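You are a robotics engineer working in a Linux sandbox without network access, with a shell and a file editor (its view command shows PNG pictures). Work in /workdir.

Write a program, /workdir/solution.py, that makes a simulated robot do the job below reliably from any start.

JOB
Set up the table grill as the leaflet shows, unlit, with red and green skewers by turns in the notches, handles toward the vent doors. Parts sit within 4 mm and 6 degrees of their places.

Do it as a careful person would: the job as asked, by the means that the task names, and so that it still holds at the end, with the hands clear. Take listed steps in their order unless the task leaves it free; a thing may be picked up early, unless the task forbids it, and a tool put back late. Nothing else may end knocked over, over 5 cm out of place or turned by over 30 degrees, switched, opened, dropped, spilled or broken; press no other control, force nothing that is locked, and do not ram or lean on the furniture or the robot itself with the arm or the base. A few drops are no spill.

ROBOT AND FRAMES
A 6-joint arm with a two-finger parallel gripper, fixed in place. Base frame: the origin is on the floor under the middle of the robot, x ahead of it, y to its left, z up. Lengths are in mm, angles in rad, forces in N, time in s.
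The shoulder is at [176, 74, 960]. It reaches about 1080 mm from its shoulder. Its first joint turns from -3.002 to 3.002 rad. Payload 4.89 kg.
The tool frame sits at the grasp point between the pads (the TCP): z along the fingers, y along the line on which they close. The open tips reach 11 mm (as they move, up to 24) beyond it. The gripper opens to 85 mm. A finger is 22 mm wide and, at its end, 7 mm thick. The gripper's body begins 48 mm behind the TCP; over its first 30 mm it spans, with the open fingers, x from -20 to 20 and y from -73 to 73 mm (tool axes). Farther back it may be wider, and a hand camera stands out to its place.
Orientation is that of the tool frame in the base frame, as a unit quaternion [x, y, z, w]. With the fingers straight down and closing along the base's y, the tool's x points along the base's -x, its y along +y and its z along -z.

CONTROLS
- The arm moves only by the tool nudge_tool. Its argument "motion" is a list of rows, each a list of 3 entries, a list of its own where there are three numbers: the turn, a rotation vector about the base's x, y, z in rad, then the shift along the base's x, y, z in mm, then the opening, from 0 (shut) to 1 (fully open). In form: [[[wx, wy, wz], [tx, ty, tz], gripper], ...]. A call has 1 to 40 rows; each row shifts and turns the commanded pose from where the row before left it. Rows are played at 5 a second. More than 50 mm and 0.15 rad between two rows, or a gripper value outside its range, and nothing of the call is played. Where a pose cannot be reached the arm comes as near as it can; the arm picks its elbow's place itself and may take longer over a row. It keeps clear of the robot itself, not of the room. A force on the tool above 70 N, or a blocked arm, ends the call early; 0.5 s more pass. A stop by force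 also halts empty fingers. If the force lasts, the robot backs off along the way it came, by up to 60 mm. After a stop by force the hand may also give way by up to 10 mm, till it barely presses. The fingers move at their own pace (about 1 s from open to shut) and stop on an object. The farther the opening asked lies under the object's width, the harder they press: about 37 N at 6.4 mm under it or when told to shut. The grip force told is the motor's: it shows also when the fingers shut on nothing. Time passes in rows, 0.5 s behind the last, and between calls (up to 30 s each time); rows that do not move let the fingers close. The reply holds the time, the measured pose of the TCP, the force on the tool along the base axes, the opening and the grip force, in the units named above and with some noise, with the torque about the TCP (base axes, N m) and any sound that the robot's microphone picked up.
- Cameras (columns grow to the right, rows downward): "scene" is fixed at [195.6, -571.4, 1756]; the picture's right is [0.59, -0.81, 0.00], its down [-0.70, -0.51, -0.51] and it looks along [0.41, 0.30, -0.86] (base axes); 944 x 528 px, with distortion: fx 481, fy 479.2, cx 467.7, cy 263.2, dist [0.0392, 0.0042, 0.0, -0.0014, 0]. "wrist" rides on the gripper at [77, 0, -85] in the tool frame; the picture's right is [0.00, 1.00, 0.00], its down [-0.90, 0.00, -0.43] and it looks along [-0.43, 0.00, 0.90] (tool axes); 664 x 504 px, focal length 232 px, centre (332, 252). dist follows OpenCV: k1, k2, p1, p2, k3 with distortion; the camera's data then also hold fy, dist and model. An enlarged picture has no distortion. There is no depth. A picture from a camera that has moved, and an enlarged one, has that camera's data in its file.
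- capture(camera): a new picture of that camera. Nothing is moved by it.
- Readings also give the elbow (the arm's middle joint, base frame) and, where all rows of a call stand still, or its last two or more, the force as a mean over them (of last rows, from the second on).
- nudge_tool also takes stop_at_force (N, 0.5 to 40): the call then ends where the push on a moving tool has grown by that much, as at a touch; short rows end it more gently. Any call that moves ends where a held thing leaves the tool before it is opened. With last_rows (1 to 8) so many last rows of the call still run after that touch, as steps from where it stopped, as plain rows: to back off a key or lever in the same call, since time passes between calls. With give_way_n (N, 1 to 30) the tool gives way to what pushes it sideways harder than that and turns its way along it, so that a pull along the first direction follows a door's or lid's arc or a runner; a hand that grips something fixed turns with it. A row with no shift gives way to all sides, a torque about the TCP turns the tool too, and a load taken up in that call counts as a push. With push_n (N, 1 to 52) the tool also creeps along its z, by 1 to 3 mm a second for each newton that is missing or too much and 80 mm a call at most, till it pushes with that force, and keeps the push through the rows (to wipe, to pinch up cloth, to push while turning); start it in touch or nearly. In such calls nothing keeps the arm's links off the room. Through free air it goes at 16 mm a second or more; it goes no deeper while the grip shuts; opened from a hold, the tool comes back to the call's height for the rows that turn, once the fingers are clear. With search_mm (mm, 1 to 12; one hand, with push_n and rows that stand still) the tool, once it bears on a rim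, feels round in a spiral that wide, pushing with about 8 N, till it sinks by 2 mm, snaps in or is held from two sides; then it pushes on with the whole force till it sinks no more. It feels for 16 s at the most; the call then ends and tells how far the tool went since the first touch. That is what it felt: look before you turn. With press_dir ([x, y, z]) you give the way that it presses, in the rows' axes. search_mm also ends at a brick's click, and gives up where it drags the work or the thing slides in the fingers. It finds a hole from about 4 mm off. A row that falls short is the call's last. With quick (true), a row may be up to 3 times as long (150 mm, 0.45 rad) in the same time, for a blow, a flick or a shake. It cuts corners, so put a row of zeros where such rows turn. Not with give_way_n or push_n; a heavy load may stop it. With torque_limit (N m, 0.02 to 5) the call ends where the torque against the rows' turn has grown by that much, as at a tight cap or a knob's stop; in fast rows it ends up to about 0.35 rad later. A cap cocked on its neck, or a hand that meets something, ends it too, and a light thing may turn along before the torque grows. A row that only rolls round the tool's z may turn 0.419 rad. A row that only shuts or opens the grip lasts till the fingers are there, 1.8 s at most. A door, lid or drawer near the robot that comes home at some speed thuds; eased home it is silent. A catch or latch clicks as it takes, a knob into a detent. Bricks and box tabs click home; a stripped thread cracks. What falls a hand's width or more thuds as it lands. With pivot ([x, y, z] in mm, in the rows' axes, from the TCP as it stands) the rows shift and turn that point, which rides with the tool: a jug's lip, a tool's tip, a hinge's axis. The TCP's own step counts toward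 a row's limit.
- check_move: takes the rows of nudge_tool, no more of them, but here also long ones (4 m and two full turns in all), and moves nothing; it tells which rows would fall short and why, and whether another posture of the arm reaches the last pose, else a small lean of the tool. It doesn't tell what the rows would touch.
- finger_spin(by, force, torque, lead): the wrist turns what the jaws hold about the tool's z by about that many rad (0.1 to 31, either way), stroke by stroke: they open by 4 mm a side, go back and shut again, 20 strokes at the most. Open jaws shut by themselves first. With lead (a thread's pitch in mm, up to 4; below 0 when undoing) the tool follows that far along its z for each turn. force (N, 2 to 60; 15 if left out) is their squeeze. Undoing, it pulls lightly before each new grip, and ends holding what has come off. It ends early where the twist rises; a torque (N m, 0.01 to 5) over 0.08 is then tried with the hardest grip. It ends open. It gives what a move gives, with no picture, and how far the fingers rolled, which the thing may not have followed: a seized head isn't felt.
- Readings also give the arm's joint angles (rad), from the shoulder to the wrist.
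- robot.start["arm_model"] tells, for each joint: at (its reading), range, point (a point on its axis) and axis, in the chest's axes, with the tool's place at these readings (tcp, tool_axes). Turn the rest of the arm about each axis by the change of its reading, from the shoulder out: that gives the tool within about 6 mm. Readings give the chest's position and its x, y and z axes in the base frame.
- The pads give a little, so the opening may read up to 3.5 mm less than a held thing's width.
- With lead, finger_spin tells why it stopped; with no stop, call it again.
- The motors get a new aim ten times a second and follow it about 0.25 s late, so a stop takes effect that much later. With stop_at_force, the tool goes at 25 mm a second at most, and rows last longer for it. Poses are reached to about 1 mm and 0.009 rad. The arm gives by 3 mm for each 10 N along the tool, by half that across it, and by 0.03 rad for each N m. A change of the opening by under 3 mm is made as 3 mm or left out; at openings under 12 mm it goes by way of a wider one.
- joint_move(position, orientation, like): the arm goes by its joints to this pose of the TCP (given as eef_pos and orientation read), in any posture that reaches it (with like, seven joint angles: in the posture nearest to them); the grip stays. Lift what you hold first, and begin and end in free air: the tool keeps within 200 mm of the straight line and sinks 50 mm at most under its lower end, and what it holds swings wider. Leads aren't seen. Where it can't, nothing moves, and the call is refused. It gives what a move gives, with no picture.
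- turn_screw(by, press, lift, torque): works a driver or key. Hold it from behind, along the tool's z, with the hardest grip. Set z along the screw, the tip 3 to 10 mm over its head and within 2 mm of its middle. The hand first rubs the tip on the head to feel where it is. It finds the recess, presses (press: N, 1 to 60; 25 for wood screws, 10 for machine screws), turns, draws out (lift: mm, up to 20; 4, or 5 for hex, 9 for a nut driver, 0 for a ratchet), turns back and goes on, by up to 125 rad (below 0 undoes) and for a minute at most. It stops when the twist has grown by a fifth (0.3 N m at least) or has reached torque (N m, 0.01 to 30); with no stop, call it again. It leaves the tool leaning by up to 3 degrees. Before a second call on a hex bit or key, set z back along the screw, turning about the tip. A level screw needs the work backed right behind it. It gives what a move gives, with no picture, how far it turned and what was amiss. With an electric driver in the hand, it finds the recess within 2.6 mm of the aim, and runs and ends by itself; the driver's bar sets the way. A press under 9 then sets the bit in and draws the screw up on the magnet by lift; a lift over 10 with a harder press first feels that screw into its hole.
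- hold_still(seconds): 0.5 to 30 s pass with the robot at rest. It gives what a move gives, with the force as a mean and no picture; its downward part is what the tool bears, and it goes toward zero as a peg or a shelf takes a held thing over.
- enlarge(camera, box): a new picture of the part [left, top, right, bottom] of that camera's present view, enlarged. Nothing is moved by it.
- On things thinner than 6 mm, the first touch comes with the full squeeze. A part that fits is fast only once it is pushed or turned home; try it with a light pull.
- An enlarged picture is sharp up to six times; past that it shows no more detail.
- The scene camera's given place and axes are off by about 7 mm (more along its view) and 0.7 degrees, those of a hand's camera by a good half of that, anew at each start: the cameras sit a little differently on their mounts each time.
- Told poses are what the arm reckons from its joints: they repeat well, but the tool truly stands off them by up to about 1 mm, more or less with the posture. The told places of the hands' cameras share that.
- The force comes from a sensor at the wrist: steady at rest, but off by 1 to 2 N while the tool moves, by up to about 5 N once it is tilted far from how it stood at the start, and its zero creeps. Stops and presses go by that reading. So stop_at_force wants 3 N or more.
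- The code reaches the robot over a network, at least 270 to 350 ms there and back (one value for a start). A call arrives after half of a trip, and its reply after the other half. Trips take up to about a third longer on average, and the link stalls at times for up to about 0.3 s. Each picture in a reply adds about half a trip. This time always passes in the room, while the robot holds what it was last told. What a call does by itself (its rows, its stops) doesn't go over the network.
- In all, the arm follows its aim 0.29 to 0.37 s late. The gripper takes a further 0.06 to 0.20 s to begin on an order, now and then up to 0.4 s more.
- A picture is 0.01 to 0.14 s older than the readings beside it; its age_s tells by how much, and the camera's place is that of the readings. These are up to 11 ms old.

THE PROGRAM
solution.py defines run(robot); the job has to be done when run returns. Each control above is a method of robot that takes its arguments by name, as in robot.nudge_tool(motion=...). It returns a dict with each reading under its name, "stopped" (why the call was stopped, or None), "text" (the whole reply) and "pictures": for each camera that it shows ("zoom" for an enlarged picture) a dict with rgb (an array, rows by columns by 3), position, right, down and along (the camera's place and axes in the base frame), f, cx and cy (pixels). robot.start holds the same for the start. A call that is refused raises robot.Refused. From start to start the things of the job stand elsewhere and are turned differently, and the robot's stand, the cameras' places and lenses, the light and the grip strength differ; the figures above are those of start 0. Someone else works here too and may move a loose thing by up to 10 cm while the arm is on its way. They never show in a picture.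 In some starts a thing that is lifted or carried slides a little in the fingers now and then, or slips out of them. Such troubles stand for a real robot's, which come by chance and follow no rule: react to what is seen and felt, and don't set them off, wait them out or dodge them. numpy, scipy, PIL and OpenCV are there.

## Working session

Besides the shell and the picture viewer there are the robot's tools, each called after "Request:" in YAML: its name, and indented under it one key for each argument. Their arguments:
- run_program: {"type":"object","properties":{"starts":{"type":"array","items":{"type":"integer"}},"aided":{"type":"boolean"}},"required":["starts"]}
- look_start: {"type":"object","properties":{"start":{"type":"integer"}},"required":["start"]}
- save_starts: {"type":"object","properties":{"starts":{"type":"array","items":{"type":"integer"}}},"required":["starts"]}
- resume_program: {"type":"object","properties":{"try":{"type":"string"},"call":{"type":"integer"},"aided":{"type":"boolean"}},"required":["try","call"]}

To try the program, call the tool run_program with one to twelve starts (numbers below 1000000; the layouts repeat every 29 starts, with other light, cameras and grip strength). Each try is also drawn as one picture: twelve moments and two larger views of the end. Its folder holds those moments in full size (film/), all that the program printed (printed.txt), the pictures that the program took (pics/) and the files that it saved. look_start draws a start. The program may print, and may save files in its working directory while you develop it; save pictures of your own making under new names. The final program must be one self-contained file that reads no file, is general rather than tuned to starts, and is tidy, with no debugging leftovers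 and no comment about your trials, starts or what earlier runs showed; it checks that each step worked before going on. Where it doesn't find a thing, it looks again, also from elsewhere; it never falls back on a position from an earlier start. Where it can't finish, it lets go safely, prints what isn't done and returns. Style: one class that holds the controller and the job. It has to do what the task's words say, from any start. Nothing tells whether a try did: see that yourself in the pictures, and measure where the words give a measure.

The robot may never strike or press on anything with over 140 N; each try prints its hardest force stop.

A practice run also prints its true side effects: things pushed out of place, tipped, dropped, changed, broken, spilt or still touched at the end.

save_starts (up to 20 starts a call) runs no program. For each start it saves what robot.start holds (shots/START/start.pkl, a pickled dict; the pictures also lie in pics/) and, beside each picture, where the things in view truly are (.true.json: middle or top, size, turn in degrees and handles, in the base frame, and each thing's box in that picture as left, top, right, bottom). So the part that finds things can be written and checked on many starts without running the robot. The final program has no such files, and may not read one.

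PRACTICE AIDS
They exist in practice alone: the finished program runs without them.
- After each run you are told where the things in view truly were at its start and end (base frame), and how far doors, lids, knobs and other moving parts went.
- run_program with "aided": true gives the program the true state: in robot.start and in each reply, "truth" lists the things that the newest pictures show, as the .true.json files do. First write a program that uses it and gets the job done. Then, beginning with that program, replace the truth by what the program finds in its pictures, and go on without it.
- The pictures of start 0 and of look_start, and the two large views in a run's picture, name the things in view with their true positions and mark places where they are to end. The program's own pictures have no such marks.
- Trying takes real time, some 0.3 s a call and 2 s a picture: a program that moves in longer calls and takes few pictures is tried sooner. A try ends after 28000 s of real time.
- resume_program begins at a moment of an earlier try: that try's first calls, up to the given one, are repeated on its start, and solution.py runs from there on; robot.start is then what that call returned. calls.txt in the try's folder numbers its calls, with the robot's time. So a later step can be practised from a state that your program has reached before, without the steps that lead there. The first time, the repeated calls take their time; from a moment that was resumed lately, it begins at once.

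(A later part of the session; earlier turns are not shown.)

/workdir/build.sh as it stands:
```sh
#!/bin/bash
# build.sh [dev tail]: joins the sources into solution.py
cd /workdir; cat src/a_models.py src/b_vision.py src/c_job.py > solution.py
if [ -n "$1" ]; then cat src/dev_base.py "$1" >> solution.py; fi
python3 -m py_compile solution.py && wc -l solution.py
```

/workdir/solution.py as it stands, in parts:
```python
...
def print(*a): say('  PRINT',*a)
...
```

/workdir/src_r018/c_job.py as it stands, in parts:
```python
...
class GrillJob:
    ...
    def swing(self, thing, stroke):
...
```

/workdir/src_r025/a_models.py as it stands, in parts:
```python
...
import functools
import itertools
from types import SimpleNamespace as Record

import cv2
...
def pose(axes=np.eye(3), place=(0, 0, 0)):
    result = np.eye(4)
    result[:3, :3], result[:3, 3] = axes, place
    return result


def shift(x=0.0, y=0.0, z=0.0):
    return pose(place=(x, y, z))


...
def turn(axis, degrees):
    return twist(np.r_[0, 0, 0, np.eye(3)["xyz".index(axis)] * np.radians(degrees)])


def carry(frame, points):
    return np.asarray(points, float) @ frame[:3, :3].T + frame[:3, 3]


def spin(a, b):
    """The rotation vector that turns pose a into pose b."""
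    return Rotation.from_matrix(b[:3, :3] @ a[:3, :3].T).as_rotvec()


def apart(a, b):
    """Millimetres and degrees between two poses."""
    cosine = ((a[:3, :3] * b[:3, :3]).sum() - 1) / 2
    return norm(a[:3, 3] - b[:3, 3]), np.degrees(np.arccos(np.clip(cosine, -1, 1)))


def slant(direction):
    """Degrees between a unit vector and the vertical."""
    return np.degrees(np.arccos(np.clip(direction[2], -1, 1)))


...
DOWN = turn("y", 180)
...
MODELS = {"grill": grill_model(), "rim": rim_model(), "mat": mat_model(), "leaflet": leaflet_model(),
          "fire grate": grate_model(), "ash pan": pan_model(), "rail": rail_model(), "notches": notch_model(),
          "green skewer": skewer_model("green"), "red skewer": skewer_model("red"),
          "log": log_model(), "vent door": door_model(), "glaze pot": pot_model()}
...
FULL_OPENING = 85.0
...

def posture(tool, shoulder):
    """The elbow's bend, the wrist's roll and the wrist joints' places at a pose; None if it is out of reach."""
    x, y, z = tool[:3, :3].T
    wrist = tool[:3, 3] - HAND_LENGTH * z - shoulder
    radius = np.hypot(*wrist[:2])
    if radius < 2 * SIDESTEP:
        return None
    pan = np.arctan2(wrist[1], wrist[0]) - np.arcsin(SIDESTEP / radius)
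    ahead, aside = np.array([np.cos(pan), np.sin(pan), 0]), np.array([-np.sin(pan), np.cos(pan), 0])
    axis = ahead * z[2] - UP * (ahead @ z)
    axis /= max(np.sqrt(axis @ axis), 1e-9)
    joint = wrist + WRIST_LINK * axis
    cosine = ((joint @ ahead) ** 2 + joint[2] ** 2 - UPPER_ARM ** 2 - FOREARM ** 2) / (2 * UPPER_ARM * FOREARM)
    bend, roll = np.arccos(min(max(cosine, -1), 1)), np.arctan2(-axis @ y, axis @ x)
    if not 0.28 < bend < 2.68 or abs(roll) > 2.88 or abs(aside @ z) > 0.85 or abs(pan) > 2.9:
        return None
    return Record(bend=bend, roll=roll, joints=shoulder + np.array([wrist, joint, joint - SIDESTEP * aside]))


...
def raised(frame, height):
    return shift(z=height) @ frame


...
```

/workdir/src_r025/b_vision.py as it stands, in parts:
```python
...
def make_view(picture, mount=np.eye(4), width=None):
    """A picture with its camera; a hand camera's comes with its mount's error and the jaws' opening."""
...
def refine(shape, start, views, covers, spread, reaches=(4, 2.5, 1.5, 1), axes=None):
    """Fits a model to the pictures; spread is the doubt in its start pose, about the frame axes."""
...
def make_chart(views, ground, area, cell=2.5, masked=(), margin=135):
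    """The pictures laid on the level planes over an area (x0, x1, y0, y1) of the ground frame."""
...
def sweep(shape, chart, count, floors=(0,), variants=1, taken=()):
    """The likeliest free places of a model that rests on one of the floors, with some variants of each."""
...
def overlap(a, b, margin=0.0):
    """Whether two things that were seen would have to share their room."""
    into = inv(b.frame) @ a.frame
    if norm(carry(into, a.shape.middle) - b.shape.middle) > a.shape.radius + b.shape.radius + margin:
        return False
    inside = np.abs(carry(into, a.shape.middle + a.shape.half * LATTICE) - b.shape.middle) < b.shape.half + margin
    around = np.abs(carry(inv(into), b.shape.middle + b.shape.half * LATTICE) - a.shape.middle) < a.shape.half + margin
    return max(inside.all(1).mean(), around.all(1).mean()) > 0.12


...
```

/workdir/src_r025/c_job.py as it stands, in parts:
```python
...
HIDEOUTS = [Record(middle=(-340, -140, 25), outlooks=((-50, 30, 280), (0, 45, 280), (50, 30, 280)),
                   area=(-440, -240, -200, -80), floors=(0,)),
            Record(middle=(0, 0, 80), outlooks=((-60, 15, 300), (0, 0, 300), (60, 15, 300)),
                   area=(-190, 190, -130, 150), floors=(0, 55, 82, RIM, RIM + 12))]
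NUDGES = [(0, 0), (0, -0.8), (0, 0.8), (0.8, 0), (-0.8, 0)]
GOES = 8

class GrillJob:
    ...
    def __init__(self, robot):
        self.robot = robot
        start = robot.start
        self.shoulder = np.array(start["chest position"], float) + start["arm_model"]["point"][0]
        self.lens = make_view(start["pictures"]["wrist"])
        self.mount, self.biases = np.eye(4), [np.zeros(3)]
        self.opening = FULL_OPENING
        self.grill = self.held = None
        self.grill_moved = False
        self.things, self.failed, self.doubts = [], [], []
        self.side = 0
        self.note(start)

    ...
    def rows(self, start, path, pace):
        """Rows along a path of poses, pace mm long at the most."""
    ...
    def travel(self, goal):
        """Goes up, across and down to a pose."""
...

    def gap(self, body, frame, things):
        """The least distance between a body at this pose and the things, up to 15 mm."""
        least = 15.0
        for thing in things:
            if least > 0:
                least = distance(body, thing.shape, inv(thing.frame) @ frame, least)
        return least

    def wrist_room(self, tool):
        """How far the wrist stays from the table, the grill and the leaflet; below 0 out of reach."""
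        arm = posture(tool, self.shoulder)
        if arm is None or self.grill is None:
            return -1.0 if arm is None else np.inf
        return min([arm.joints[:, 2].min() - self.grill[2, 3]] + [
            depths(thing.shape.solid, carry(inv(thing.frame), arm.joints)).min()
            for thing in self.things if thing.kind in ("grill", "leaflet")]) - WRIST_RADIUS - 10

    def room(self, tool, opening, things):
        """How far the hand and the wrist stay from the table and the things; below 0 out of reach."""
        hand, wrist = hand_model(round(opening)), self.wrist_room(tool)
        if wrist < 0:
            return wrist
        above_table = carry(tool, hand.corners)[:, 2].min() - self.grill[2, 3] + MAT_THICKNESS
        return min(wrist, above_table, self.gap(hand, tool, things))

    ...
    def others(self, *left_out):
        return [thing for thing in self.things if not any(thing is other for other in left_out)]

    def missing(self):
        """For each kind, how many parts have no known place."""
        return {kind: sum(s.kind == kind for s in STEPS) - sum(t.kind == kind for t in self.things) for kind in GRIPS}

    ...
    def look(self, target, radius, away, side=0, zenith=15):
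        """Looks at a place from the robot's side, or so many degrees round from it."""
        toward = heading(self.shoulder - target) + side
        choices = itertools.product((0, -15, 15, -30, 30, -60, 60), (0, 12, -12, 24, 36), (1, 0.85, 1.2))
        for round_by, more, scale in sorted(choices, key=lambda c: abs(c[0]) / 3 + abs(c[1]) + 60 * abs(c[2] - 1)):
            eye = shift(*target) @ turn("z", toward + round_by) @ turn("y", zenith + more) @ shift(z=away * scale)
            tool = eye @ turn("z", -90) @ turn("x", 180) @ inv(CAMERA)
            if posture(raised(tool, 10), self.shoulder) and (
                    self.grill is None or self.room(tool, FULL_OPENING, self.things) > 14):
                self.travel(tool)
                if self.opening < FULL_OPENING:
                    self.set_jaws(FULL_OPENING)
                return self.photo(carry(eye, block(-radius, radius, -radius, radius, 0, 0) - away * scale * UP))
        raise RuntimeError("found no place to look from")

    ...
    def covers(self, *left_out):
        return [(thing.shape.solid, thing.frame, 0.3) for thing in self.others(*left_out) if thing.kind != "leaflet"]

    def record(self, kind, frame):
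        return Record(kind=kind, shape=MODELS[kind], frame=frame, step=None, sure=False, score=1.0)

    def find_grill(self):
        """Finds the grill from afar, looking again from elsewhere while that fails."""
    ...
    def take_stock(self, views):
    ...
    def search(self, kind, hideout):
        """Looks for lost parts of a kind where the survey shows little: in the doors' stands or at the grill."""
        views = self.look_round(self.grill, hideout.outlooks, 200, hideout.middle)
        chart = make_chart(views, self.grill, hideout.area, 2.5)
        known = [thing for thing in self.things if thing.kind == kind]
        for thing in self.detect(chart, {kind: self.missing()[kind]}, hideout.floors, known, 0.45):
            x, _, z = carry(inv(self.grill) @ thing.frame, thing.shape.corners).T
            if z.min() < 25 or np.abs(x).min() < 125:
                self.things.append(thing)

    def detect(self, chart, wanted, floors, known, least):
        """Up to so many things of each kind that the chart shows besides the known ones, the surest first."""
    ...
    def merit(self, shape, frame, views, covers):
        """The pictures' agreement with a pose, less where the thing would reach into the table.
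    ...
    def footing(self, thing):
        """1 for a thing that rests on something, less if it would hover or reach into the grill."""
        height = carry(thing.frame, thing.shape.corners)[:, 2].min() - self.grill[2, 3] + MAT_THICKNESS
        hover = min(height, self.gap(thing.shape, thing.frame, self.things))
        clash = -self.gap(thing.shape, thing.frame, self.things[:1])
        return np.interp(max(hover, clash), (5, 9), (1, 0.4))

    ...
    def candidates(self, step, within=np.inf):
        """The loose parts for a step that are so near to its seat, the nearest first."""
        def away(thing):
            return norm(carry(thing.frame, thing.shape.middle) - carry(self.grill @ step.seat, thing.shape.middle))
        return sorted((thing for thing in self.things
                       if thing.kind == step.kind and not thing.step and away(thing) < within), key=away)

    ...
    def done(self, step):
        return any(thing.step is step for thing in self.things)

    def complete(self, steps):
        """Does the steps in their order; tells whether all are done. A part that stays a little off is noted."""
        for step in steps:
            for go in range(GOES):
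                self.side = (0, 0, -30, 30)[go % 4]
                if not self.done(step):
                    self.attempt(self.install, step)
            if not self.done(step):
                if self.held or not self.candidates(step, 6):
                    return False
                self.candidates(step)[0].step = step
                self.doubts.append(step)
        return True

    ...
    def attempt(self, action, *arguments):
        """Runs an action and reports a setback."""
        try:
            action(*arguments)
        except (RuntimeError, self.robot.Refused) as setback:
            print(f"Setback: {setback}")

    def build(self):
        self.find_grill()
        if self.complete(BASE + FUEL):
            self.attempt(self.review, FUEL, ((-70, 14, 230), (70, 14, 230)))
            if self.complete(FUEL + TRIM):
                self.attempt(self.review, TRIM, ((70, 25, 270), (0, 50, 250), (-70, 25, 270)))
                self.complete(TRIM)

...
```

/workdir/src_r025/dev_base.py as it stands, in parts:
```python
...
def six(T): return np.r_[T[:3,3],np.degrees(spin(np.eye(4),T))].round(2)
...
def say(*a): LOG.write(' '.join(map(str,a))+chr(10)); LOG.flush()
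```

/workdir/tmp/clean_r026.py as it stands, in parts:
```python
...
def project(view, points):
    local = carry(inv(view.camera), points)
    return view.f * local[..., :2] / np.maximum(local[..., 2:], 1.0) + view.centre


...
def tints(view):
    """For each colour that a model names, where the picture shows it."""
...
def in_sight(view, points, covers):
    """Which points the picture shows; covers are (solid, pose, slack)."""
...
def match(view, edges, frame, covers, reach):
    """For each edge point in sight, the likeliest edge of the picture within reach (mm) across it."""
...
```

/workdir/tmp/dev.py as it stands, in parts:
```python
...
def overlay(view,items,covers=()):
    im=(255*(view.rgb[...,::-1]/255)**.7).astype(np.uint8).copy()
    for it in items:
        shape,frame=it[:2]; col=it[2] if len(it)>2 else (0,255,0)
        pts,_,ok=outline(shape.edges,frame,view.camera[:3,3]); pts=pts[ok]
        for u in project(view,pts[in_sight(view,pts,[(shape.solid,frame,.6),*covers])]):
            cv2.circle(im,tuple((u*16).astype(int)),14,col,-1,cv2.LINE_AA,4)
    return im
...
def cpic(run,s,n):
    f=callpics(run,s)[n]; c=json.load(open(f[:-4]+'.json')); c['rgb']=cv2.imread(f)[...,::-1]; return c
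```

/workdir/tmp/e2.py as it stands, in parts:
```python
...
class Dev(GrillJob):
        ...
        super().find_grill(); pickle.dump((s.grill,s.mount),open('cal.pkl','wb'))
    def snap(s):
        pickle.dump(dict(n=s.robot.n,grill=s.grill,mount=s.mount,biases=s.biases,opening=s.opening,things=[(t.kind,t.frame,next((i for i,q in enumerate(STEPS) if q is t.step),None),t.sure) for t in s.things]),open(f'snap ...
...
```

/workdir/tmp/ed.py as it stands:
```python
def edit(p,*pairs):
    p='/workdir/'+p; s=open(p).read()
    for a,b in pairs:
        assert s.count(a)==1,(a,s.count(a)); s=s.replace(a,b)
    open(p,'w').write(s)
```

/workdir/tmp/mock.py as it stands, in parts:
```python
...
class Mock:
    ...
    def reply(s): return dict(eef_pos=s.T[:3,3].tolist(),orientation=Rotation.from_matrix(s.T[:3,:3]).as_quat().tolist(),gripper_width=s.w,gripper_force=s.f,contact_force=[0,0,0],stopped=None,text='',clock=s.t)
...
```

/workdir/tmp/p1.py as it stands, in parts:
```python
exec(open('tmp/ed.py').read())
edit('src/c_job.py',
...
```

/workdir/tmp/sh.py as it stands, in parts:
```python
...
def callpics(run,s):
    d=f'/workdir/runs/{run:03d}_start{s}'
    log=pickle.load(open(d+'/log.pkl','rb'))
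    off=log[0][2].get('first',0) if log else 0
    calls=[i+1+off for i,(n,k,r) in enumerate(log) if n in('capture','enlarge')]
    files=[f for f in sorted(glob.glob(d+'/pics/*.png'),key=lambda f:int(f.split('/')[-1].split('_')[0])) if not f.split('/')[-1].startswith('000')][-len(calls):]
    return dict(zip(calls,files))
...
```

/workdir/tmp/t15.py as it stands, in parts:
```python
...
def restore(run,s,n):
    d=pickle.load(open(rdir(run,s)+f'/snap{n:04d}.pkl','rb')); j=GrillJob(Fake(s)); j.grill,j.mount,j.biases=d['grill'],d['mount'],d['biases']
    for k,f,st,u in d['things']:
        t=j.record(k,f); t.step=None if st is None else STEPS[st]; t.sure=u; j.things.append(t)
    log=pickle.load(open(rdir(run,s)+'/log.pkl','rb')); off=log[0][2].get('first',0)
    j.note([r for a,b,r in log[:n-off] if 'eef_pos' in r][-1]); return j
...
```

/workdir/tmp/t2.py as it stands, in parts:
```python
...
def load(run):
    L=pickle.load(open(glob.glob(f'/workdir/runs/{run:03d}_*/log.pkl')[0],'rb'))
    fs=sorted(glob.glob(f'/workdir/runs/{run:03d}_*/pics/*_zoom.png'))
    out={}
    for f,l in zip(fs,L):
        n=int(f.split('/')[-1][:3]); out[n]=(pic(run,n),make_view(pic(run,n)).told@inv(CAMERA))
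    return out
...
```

View /workdir/tmp/m.png

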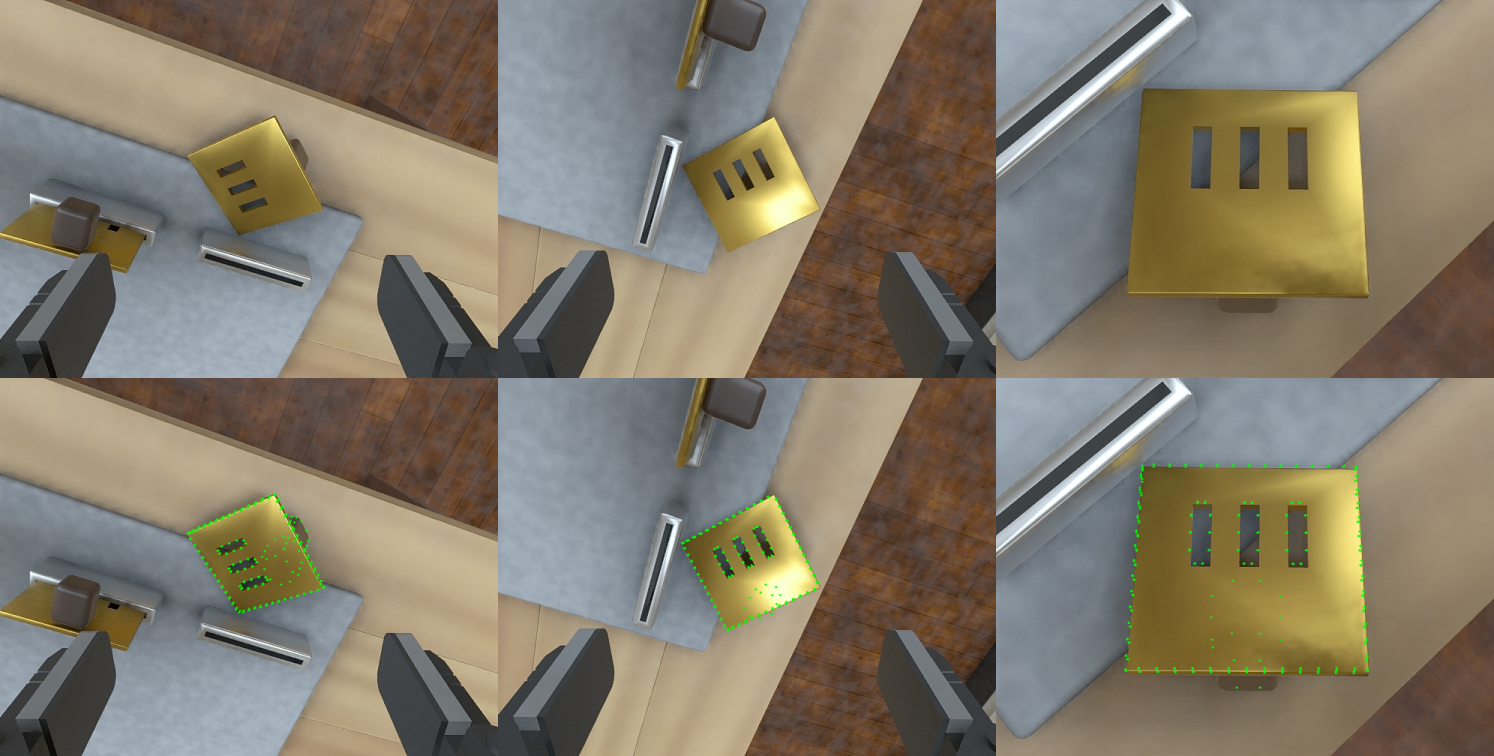

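```bash
cd /workdir && python3 - <<'E'
import pickle,numpy as np
for s in range(29):
    d=pickle.load(open(f'shots/{s}/start.pkl','rb'))
    sh=np.array(d['chest position'])+d['arm_model']['point'][0]
    import json; g=json.load(open(f'shots/{s}/pics/000_scene.true.json'))['things'][0]
    print(s,sh.round()[:2],np.round(d['pictures']['scene']['position']),np.round(g['centre'][:2]),round(g['yaw']),end=' | ' if s%2==0 else '\n')
print(d.keys())
E
cat src/a_models.py src/b_vision.py src/c_job.py > solution.py; cat >> solution.py <<'E'

def run(robot):
    r=robot.hold_still(seconds=0.5); T=pose(Rotation.from_quat(r['orientation']).as_matrix(),r['eef_pos'])
    f=open('probe.txt','w'); first=True
    def chk(goal):
        mid=pose(goal[:3,:3],(250,-480,goal[2,3]+30)); rows=[]
        for a,b in zip([T,mid],[mid,goal]):
            rows+=[[(spin(a,b)/4).tolist(),((b[:3,3]-a[:3,3])/4).tolist(),1.0]]*4
        return robot.check_move(motion=rows)
    for yaw in (-96,-6,84):
      for z in (780,850,1000):
        for x,y in ((42,-387),(42,-450),(42,-520),(-40,-520)):
            c=chk(shift(x,y,z)@turn('z',yaw)@DOWN)
            if first: print({k:v for k,v in c.items() if k!='pictures'}); first=False
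            print(yaw,z,x,y,c['text'][:330].replace('\n',' | '),file=f)
    for az in range(0,360,45):
        c=chk(shift(42,-387,780)@turn('z',az)@turn('y',20)@turn('z',-96-az)@DOWN); print('lean to',az,c['text'][:330].replace('\n',' | '),file=f)
E
```

```text
0 [60. -0.] [ 196. -571. 1756.] [ 721. -339.] -135 | 1 [60.  0.] [ 300. -553. 1545.] [750. 120.] -90
2 [60. -0.] [-199. -528. 1538.] [ 615. -374.] -135 | 3 [60. -0.] [ 807.  397. 1715.] [ 580. -339.] -135
4 [60.  0.] [1035.  579. 1612.] [ 719. -209.] -134 | 5 [60. -0.] [ 559.  441. 1712.] [ 585. -339.] -136
6 [60. -0.] [  71.  898. 1880.] [758. 125.] -92 | 7 [60.  0.] [ 680. -107. 1652.] [483. 654.] -45
8 [60.  0.] [ 697.   51. 1661.] [410. 650.] -45 | 9 [60.  0.] [ 124. -675. 1680.] [ 721. -410.] -135
10 [60.  0.] [ 630.  689. 1914.] [ 544. -304.] -135 | 11 [60.  0.] [ 445.  762. 1696.] [ 622. -436.] -135
12 [60.  0.] [-269. -405. 1493.] [ 579. -410.] -135 | 13 [60.  0.] [ 510. -335. 1702.] [706. 224.] -89
14 [60.  0.] [ 730.  319. 1703.] [ 583. -414.] -134 | 15 [60. -0.] [ 719.  998. 2173.] [ 593. -341.] -135
16 [60.  0.] [ 910.  318. 1746.] [ 687. -374.] -134 | 17 [60. -0.] [ -58. -498. 1624.] [ 675. -398.] -138
18 [60.  0.] [-169. -517. 1507.] [ 694. -512.] -137 | 19 [60. -0.] [  22. -582. 1634.] [ 695. -296.] -135
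20 [60. -0.] [-128. -394. 1639.] [ 587. -345.] -135 | 21 [60. -0.] [ 518.  966. 1568.] [704. 188.] -89
22 [60.  0.] [ 131. -770. 1714.] [ 580. -410.] -135 | 23 [60.  0.] [ 183. -503. 1544.] [758. 121.] -88
24 [60.  0.] [-298. -478. 1520.] [ 505. -336.] -135 | 25 [60.  0.] [ 575. 1346. 1853.] [ 713. -146.] -136
26 [60.  0.] [ 681.  452. 1711.] [ 615. -304.] -135 | 27 [60.  0.] [ 238.  733. 1754.] [650. 170.] -90
28 [60.  0.] [1444. -234. 1862.] [ 429. -559.] 178 | dict_keys(['stopped', 'text', 'clock', 'eef_pos', 'orientation', 'contact_force', 'ft_torque', 'gripper_width', 'gripper_force', 'joint angles', 'elbow', 'chest position', 'chest axes', 'pictures', 'arm_model'])
```

Request:
resume_program:
  try: "028_start28"
  call: 157

```text
start 28: the program ran to its end; ended at 347 s after 45 calls; force stops 0; side effects: none; picture: runs/030_start28/film.png
truly, at the start (base frame, mm): table grill middle [429.0, -559.0, 803.0], turned 178.0 degrees; ash pan middle [850.0, -587.0, 759.0], turned -13.0 degrees; fire grate middle [668.0, -568.0, 759.0], turned -92.0 degrees; glaze pot middle [648.0, -380.0, 774.0], turned -117.0 degrees; charcoal log middle [234.0, -393.0, 761.0], turned 149.0 degrees; charcoal log middle [170.0, -391.0, 761.0], turned 149.0 degrees; charcoal log middle [106.0, -389.0, 761.0], turned 149.0 degrees; charcoal log middle [42.0, -387.0, 761.0], turned 149.0 degrees; vent door middle [851.0, -341.0, 746.0], turned -83.0 degrees; vent door middle [742.0, -380.0, 760.0], turned 91.0 degrees; notched rail middle [435.0, -367.0, 759.0], turned 178.0 degrees; notched rail middle [433.0, -407.0, 759.0], turned 178.0 degrees; tuna skewer middle [253.0, -566.0, 758.0], turned 178.0 degrees; leek skewer middle [109.0, -561.0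, 758.0], turned 178.0 degrees; leek skewer middle [61.0, -560.0, 758.0], turned 178.0 degrees; tuna skewer middle [157.0, -563.0, 758.0], turned 178.0 degrees
truly, at the end (base frame, mm): table grill middle [429.0, -559.0, 803.0], turned 178.0 degrees; ash pan middle [429.0, -536.0, 787.0], turned 178.0 degrees; fire grate middle [430.0, -535.0, 809.0], turned 178.0 degrees; glaze pot middle [648.0, -380.0, 774.0], turned -117.0 degrees; charcoal log middle [488.0, -557.0, 816.0], turned 105.0 degrees; charcoal log middle [370.0, -554.0, 816.0], turned 105.0 degrees; charcoal log middle [489.0, -516.0, 816.0], turned 105.0 degrees; charcoal log middle [42.0, -387.0, 761.0], turned 88.0 degrees; vent door middle [851.0, -341.0, 746.0], turned -83.0 degrees; vent door middle [742.0, -379.0, 760.0], turned 91.0 degrees; notched rail middle [435.0, -367.0, 759.0], turned 178.0 degrees; notched rail middle [433.0, -407.0, 759.0], turned 178.0 degrees; leek skewer middle [109.0, -561.0, 758.0], turned 178.0 degrees; leek skewer middle [61.0, -560.0, 758.0], turned 178.0 degrees; tuna skewer middle [157.0, -563.0, 758.0], turned 178.0 degrees; leek skewer middle [13.0, -558.0, 758.0], turned 178.0 degrees
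{'stopped': None, 'text': "would fall short: row 8 (row 8: the arm would meet the robot's body; short by 29.0 mm and 0.0 rad; no clear posture reaches the last pose from here; it does with the tool turned by [0.035, 0.262, 0.0] rad about the base axes)", 'would fall short': "row 8 (row 8: the arm would meet the robot's body; short by 29.0 mm and 0.0 rad; no clear posture reaches the last pose from here; it does with the tool turned by [0.035, 0.262, 0.0] rad about the base axes)"}
```

```bash
cd /workdir && sed -e 's/would fall short: //; s/the arm would meet the robot.s body/BODY/; s/no clear posture reaches the last pose from here/NOPOST/; s/rad about the base axes//; s/it does with the tool turned by/lean/' runs/030_start28/probe.txt | cut -c1-150
```

```text
-96 780 42 -387 row 8 (row 8: BODY; short by 29.0 mm and 0.0 rad; NOPOST; lean [0.035, 0.262, 0.0] )
-96 780 42 -450 every row is in reach
-96 780 42 -520 every row is in reach
-96 780 -40 -520 row 8 (row 8: BODY; short by 72.0 mm and 0.0 rad; NOPOST; lean [0.035, 0.262, 0.0] )
-96 850 42 -387 row 8 (row 8: BODY; short by 36.0 mm and 0.0 rad; NOPOST; lean [0.035, 0.262, 0.0] )
-96 850 42 -450 every row is in reach
-96 850 42 -520 every row is in reach
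-96 850 -40 -520 row 8 (row 8: BODY; short by 43.0 mm and 0.0 rad; NOPOST; lean [0.035, 0.262, 0.0] )
-96 1000 42 -387 row 8 (row 8: BODY; short by 43.0 mm and 0.0 rad; NOPOST; lean [0.035, 0.262, 0.0] )
-96 1000 42 -450 every row is in reach
-96 1000 42 -520 every row is in reach
-96 1000 -40 -520 row 8 (row 8: BODY; short by 11.0 mm and 0.0 rad; NOPOST; lean [0.035, 0.262, 0.0] )
-6 780 42 -387 row 8 (row 8: BODY; short by 29.0 mm and 0.0 rad; NOPOST; lean [0.035, 0.262, 0.0] )
-6 780 42 -450 every row is in reach
-6 780 42 -520 every row is in reach
-6 780 -40 -520 row 8 (row 8: BODY; short by 72.0 mm and 0.0 rad; NOPOST; lean [0.035, 0.262, 0.0] )
-6 850 42 -387 row 8 (row 8: BODY; short by 36.0 mm and 0.0 rad; NOPOST; lean [0.035, 0.262, 0.0] )
-6 850 42 -450 every row is in reach
-6 850 42 -520 every row is in reach
-6 850 -40 -520 row 8 (row 8: BODY; short by 41.0 mm and 0.0 rad; NOPOST; lean [0.035, 0.262, 0.0] )
-6 1000 42 -387 row 8 (row 8: BODY; short by 43.0 mm and 0.0 rad; NOPOST; lean [-0.157, 0.209, 0.0] )
-6 1000 42 -450 every row is in reach
-6 1000 42 -520 every row is in reach
-6 1000 -40 -520 row 8 (row 8: BODY; short by 11.0 mm and 0.0 rad; NOPOST; lean [-0.157, 0.209, 0.0] )
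84 780 42 -387 row 6, 7, 8 (row 6: joint 6 at its end (1 is at the shoulder); short by 39.0 mm and 0.0 rad; NOPOST; lean [-0.157, 0.209, 0.0] )
84 780 42 -450 row 6, 7, 8 (row 6: joint 6 at its end (1 is at the shoulder); short by 36.0 mm and 0.0 rad; another posture of the arm reaches the las
84 780 42 -520 row 6, 7, 8 (row 6: joint 6 at its end (1 is at the shoulder); short by 35.0 mm and 0.0 rad; another posture of the arm reaches the las
84 780 -40 -520 row 6, 7, 8 (row 6: joint 6 at its end (1 is at the shoulder); short by 75.0 mm and 0.017 rad; another posture of the arm reaches the 
84 850 42 -387 row 6, 7, 8 (row 6: joint 6 at its end (1 is at the shoulder); short by 39.0 mm and 0.0 rad; NOPOST; lean [-0.157, 0.209, 0.0] )
84 850 42 -450 row 6, 7, 8 (row 6: joint 6 at its end (1 is at the shoulder); short by 36.0 mm and 0.0 rad; another posture of the arm reaches the las
84 850 42 -520 row 6, 7, 8 (row 6: joint 6 at its end (1 is at the shoulder); short by 35.0 mm and 0.0 rad; another posture of the arm reaches the las
84 850 -40 -520 row 6, 7, 8 (row 6: joint 6 at its end (1 is at the shoulder); short by 75.0 mm and 0.017 rad; another posture of the arm reaches the 
84 1000 42 -387 row 6, 7, 8 (row 6: joint 6 at its end (1 is at the shoulder); short by 39.0 mm and 0.0 rad; NOPOST; lean [-0.157, 0.209, 0.0] )
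84 1000 42 -450 row 6, 7, 8 (row 6: joint 6 at its end (1 is at the shoulder); short by 36.0 mm and 0.0 rad; another posture of the arm reaches the la
84 1000 42 -520 row 6, 7, 8 (row 6: joint 6 at its end (1 is at the shoulder); short by 35.0 mm and 0.0 rad; another posture of the arm reaches the la
84 1000 -40 -520 row 6, 7, 8 (row 6: joint 6 at its end (1 is at the shoulder); short by 75.0 mm and 0.017 rad; NOPOST; lean [-0.157, 0.209, 0.0] )
lean to 0 every row is in reach
lean to 45 row 8 (row 8: BODY; short by 5.0 mm and 0.0 rad; NOPOST; lean [0.017, 0.244, -0.07] )
lean to 90 row 7, 8 (row 7: BODY; short by 12.0 mm and 0.0 rad; NOPOST; lean [0.052, 0.489, -0.175] )
lean to 135 row 7, 8 (row 7: BODY; short by 56.0 mm and 0.0 rad; NOPOST; lean [0.07, 0.506, -0.105] )
lean to 180 row 7, 8 (row 7: BODY; short by 28.0 mm and 0.0 rad; NOPOST; lean [0.052, 0.524, 0.017] )
lean to 225 row 8 (row 8: BODY; short by 38.0 mm and 0.0 rad; NOPOST; lean [0.017, 0.244, 0.07] )
lean to 270 every row is in reach
lean to 315 every row is in reach
```

```bash
cd /workdir && cat > tmp/p2.py <<'E'
exec(open('tmp/ed.py').read())
edit('src/a_models.py',
('''import itertools
''','''import itertools
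import re
'''),
('''def posture(tool, shoulder):
    """The elbow's bend, the wrist's roll and the wrist joints' places at a pose; None if it is out of reach."""
''','''def posture(tool, shoulder, swing=(-2.9, 2.9)):
    """The first joint's pan, the elbow's bend, the wrist's roll and the wrist joints' places at a pose;
    None if it is out of reach."""
'''),
('''abs(aside @ z) > 0.85 or abs(pan) > 2.9:''','''abs(aside @ z) > 0.85 or not swing[0] < pan < swing[1]:'''),
('''Record(bend=bend, roll=roll, joints=''','''Record(pan=pan, bend=bend, roll=roll, joints='''),
)
edit('src/b_vision.py',
('''    """Whether two things that were seen would have to share their room."""
''','''    """Whether two things that were seen would have to share their room, or two doors their plate."""
    margin += 4 * (a.shape is b.shape is MODELS["vent door"])
'''))
edit('src/c_job.py',
('''        self.lens = make_view(start["pictures"]["wrist"])
''','''        self.swing = [-2.9, 2.9]
        self.lens = make_view(start["pictures"]["wrist"])
'''),
('''    def gap(self, body, frame, things):
''','''    def measure_swing(self):
        """Asks, without moving, how far the first joint can turn before the arm meets the robot's own stand."""
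        pan, axis = self.arm(self.tool).pan, shift(*self.shoulder)
        for end, limit in enumerate(self.swing):
            turns = np.linspace(0, limit - pan, 40)
            path = [axis @ turn("z", np.degrees(angle)) @ inv(axis) @ self.tool for angle in turns[1:]]
            short = re.search(r"\\d+", self.robot.check_move(motion=self.rows(self.tool, path, 200)).get(
                "would fall short", ""))
            if short:
                self.swing[end] = pan + 0.97 * turns[int(short.group()) - 1]

    def arm(self, tool):
        return posture(tool, self.shoulder, self.swing)

    def gap(self, body, frame, things):
'''),
('''        arm = posture(tool, self.shoulder)
        if arm is None or self.grill is None:''','''        arm = self.arm(tool)
        if arm is None or self.grill is None:'''),
('''            if posture(raised(tool, 10), self.shoulder) and (
                    self.grill is None or self.room(tool, FULL_OPENING, self.things) > 14):
                self.travel(tool)
''','''            if self.arm(raised(tool, 10)) and all(max(apart(tool, other)) > 50 for other in self.failed) and (
                    self.grill is None or self.room(tool, FULL_OPENING, self.things) > 14):
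                self.failed.append(tool)
                self.travel(tool)
                self.failed.pop()
'''),
('''        arm = posture(tool, self.shoulder)
        if arm is None or posture(raised(tool, height), self.shoulder) is None or slant''','''        arm = self.arm(tool)
        if arm is None or self.arm(raised(tool, height)) is None or slant'''),
('''    def build(self):
        self.find_grill()
''','''    def build(self):
        self.measure_swing()
        self.find_grill()
'''),
('''                self.side = (0, 0, -30, 30)[go % 4]
                if not self.done(step):
''','''                self.side = (0, 0, -30, 30)[go % 4]
                if not self.done(step):
                    if go == GOES // 2:
                        self.things = self.others(*self.candidates(step))
'''),
)
E
python3 tmp/p2.py; python3 - <<'E'
import pickle,numpy as np
for s in range(0,29):
    d=pickle.load(open(f'/workdir/shots/{s}/start.pkl','rb')); print(s,np.round(d['eef_pos']).astype(int),round(d['joint angles'][0],2),end='; ')
E
cd tmp; cat > t40.py <<'E'
exec(open("t26.py").read().rsplit("if __name__",1)[0])
j=restore(28,25,180); P=callpics(28,25)
j.take_stock([make_view(cpic(28,25,c),j.mount,85) for c in P if 180<c<=190])
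def show(): print([(carry(inv(j.grill)@t.frame,t.shape.middle).round(),round(t.score,2)) for t in j.things if t.kind=='vent door'])
show()
V=[make_view(cpic(28,25,c),j.mount,85) for c in (192,194,196)]
j.look_round=lambda *a: V
j.search('vent door',HIDEOUTS[0]); show()
print(six(inv(j.grill)@[t for t in j.things if t.kind=='mat'][0].frame))
sh=MODELS['vent door']; st=j.grill@shift(-295,-147,0); f=refine(sh,st,V,j.covers(),(4,4,5,8,8,6),(5,3,2,1.5,1)); print(six(inv(j.grill)@f),j.merit(sh,f,V,j.covers()),j.footing(j.record('vent door',f)))
chart=make_chart(V,j.grill,HIDEOUTS[0].area,2.5)
for g in sweep(sh,chart,4,(0,),2+len(sh.rests),[t for t in j.things if t.kind=='vent door'][:1]): print(carry(inv(j.grill)@g.frame,sh.middle).round(),round(slant(g.frame[:3,2])),round(g.score,2),end='|')
E
echo; OMP_NUM_THREADS=1 python3 t40.py
```

```text
0 [ 371 -238 1117] -1.0; 1 [ 604   89 1049] -0.08; 2 [ 504 -173 1076] -0.66; 3 [ 397 -240 1056] -0.95; 4 [ 558  -54 1107] -0.38; 5 [ 147 -451 1057] -1.68; 6 [ 602  150 1121] 0.03; 7 [ 213  466 1110] 0.98; 8 [ -49  431 1102] 1.51; 9 [ 616  -10 1128] -0.26; 10 [ 213 -574 1122] -1.54; 11 [ 442 -362 1064] -1.02; 12 [ 505 -305 1033] -0.85; 13 [ 491  356 1094] 0.45; 14 [ 165 -536 1116] -1.62; 15 [ 218 -489 1129] -1.52; 16 [ 376 -240 1065] -0.99; 17 [ 566 -137 1080] -0.52; 18 [ 556    1 1105] -0.27; 19 [ 602  192 1082] 0.11; 20 [ 472 -123 1095] -0.61; 21 [ 454 -265 1065] -0.88; 22 [ 589  -57 1055] -0.36; 23 [ 540  -28 1118] -0.34; 24 [ 484 -393 1092] -0.98; 25 [ 360 -504 1068] -1.26; 26 [ 243 -514 1047] -1.48; 27 [ 537 -360 1109] -0.87; 28 [ 462 -149 1055] -0.67; 
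[(array([-371., -192.,   -1.]), np.float64(0.65))]
[(array([-371., -192.,   -1.]), np.float64(0.65)), (array([-295., -156.,   27.]), np.float64(0.49))]
[ -0.32 -19.66  -0.32  -0.    -0.     0.02]
[-295.12 -144.81    0.19    1.56   -0.13    0.41] 0.46169575959713505 1.0
[-295. -155.   27.] 0 0.53|[-295. -155.   27.] 0 0.35|[-297. -155.   27.] 0 0.34|[-295. -137.   27.] 0 0.31|[-360. -178.   12.] 90 0.3|[-295. -160.   27.] 0 0.3|[-357. -175.    7.] 73 0.29|[-350. -180.   10.] 52 0.28|[-355. -188.   27.] 0 0.28|[-352. -182.   12.] 90 0.28|[-300. -153.   15.] 90 0.26|[-342. -182.   27.] 0 0.26|[-362. -172.   15.] 90 0.26|[-360. -172.   15.] 90 0.26|[-360. -187.   21.] 68 0.26|[-365. -198.   21.] 68 0.26|[-380. -197.   17.] 103 0.26|[-372. -187.   10.] 52 0.26|[-367. -200.   14.] 90 0.26|[-362. -187.    5.] 62 0.26|[-392. -173.   14.] 90 0.26|[-365. -170.   15.] 90 0.26|[-370. -185.   27.] 0 0.26|[-357. -185.   27.] 0 0.26|[-382. -187.   15.] 90 0.26|[-380. -187.   27.] 0 0.26|[-365. -200.   15.] 90 0.26|[-375. -195.   14.] 90 0.26|
```

```bash
cd /workdir/tmp && cat >> t40.py <<'E'
print()
cov=[(sh.solid,f,.6),*j.covers()]; ims=[]
for v in V:
    fd=match(v,sh.edges,f,cov,1.0); h=fd.trust*np.exp(-(fd.offset/np.hypot(1,.8/fd.scale))**2)
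    sp=carry(f,sh.spots); px=project(v,sp).round().astype(int); I=np.flatnonzero(in_sight(v,sp,cov))
    print(len(h),round(h.mean(),2),[(sh.colours[i][0],int(tints(v)[sh.colours[i]][px[i,1],px[i,0]])) for i in I])
    c=project(v,carry(f,sh.middle)).astype(int); im=overlay(v,[(sh,f)],j.covers()); ims.append(cv2.resize(cv2.getRectSubPix(im,(130,130),tuple(map(float,c))),(390,390)))
cv2.imwrite('m.png',np.hstack(ims))
E
OMP_NUM_THREADS=1 python3 t40.py | tail -3
```

```text
58 0.58 [('b', 0), ('b', 0), ('b', 1), ('b', 0), ('b', 0), ('k', 0), ('k', 1), ('k', 0), ('k', 0), ('k', 0), ('k', 0), ('k', 0), ('k', 0)]
50 0.8 [('b', 1), ('b', 1), ('b', 0), ('b', 1), ('b', 1), ('k', 1), ('k', 1), ('k', 1), ('k', 1), ('k', 1), ('k', 1), ('k', 1), ('k', 1)]
58 0.65 [('b', 0), ('b', 0), ('b', 1), ('b', 0), ('b', 0), ('b', 1), ('k', 0), ('k', 1), ('k', 0), ('k', 1), ('k', 1), ('k', 1), ('k', 1), ('k', 1)]
```

View /workdir/tmp/m.png

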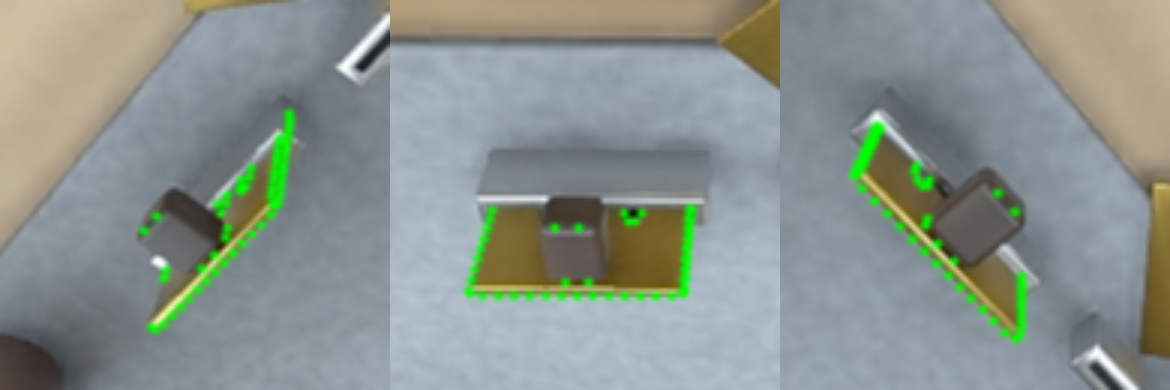

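```bash
cd /workdir && cat > tmp/p3.py <<'E'
exec(open('tmp/ed.py').read())
edit('src/c_job.py',
('''        pan, axis = self.arm(self.tool).pan, shift(*self.shoulder)
''','''        pan, axis = self.robot.start["joint angles"][0], shift(*self.shoulder)
'''),
('''            short = re.search(r"\\d+", self.robot.check_move(motion=self.rows(self.tool, path, 200)).get(
                "would fall short", ""))
            if short:
                self.swing[end] = pan + 0.97 * turns[int(short.group()) - 1]
''','''            reply = self.robot.check_move(motion=self.rows(self.tool, path, 200))
            first_short = re.search(r"\\d+", reply.get("would fall short") or "")
            if first_short:
                self.swing[end] = pan + 0.97 * turns[int(first_short.group()) - 1]
'''),
('''        self.measure_swing()
''','''        self.attempt(self.measure_swing)
'''),
('''                    if go == GOES // 2:
''','''                    if go and not go % 4 and not self.candidates(step, 18):
'''),
('''GOES = 8''','''GOES = 12'''),
('''        """Does the steps in their order; tells whether all are done. A part that stays a little off is noted."""
''','''        """Does the steps in their order; tells whether all are done. Every fourth go seeks its part afresh.
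        A part that stays a little off is noted."""
'''),
('''        for thing in self.detect(chart, {kind: self.missing()[kind]}, hideout.floors, known, 0.45):
''','''        for thing in self.detect(chart, {kind: self.missing()[kind]}, hideout.floors, known, 0.36 if self.side else 0.45):
'''),
)
edit('src/a_models.py',
('''    """The first joint's pan, the elbow's bend, the wrist's roll and the wrist joints' places at a pose;
    None if it is out of reach."""
''','''    """The elbow's bend, the wrist's roll and the wrist joints' places at a pose; None if it is out of reach."""
'''),
('''Record(pan=pan, bend=''','''Record(bend='''))
t=open('tmp/e2.py').read()
t=t.replace("    def snap(s):","    def measure_swing(s):\n        super().measure_swing(); say('swing',np.round(s.swing,2),[l[2]['text'][:150] for l in s.robot.log])\n    def snap(s):")
open('tmp/e2.py','w').write(t)
E
python3 tmp/p3.py; grep -n "def \|class " tmp/mock.py | head -20
```

```text
5:class Mock:
6:    class Refused(Exception): pass
7:    def __init__(s,n):
10:    def reply(s): return dict(eef_pos=s.T[:3,3].tolist(),orientation=Rotation.from_matrix(s.T[:3,:3]).as_quat().tolist(),gripper_width=s.w,gripper_force=s.f,contact_force=[0,0,0],stopped=None,text='',clock=s.t)
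11:    def nudge_tool(s,motion,**k):
19:    def capture(s,camera,**k):
27:class M(B):
28:    def find_grill(s):
30:    def take_stock(s,views):
34:    def pick(s,thing,p): R.want=None; s.w=p.grip.width; super().pick(thing,p)
35:    def descend(s,*a): super().descend(*a); R.want=getattr(s,'w',None); s.w=None
36:    def release(s,o,**k): R.want=None; super().release(o,**k)
```

```bash
cd /workdir && sed -i 's/^    def capture(s,camera,\*\*k):/    def check_move(s,motion):\n        assert len(motion)==39; return {"text":"","would fall short":"row 12, 13"} if s.n==28 and motion[0][0][2]<0 else {"text":""}\n&/' tmp/mock.py && sed -n 5,10p tmp/mock.py | cut -c1-200 && sed -i '7s/$/\n        s.n=n/' tmp/mock.py && ./build.sh tmp/e2.py && OMP_NUM_THREADS=1 python3 tmp/mock.py 16 0 28 25 2>&1 | tail -5
```

```text
class Mock:
    class Refused(Exception): pass
    def __init__(s,n):
        s.start=pickle.load(open(f'/workdir/shots/{n%29}/start.pkl','rb')); s.w=85; s.f=0; s.t=0; s.want=None
        s.T=pose(Rotation.from_quat(s.start['orientation']).as_matrix(),s.start['eef_pos'])
    def reply(s): return dict(eef_pos=s.T[:3,3].tolist(),orientation=Rotation.from_matrix(s.T[:3,:3]).as_quat().tolist(),gripper_width=s.w,gripper_force=s.f,contact_force=[0,0,0],stopped=None,text='',
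1751 solution.py
  File "<string>", line 1625, in build
  File "/workdir/tmp/mock.py", line 32, in find_grill
    s.grill,_=pickle.load(open(f'/workdir/runs/{RUN:03d}_start{S}/cal.pkl','rb')); s.things=[s.record('grill',s.grill)]
                          ~~~~^^^^^^^^^^^^^^^^^^^^^^^^^^^^^^^^^^^^^^^^^^^^^^^^^^
FileNotFoundError: [Errno 2] No such file or directory: '/workdir/runs/016_start28/cal.pkl'
```

```bash
cd /workdir && OMP_NUM_THREADS=1 python3 tmp/mock.py 28 28 2>&1 | tail -5;  OMP_NUM_THREADS=1 python3 tmp/mock.py 16 0 2>&1 | tail -5
```

```text
28 done 0 sim 1 cpu 0
0 done 17 sim 797 cpu 27
```

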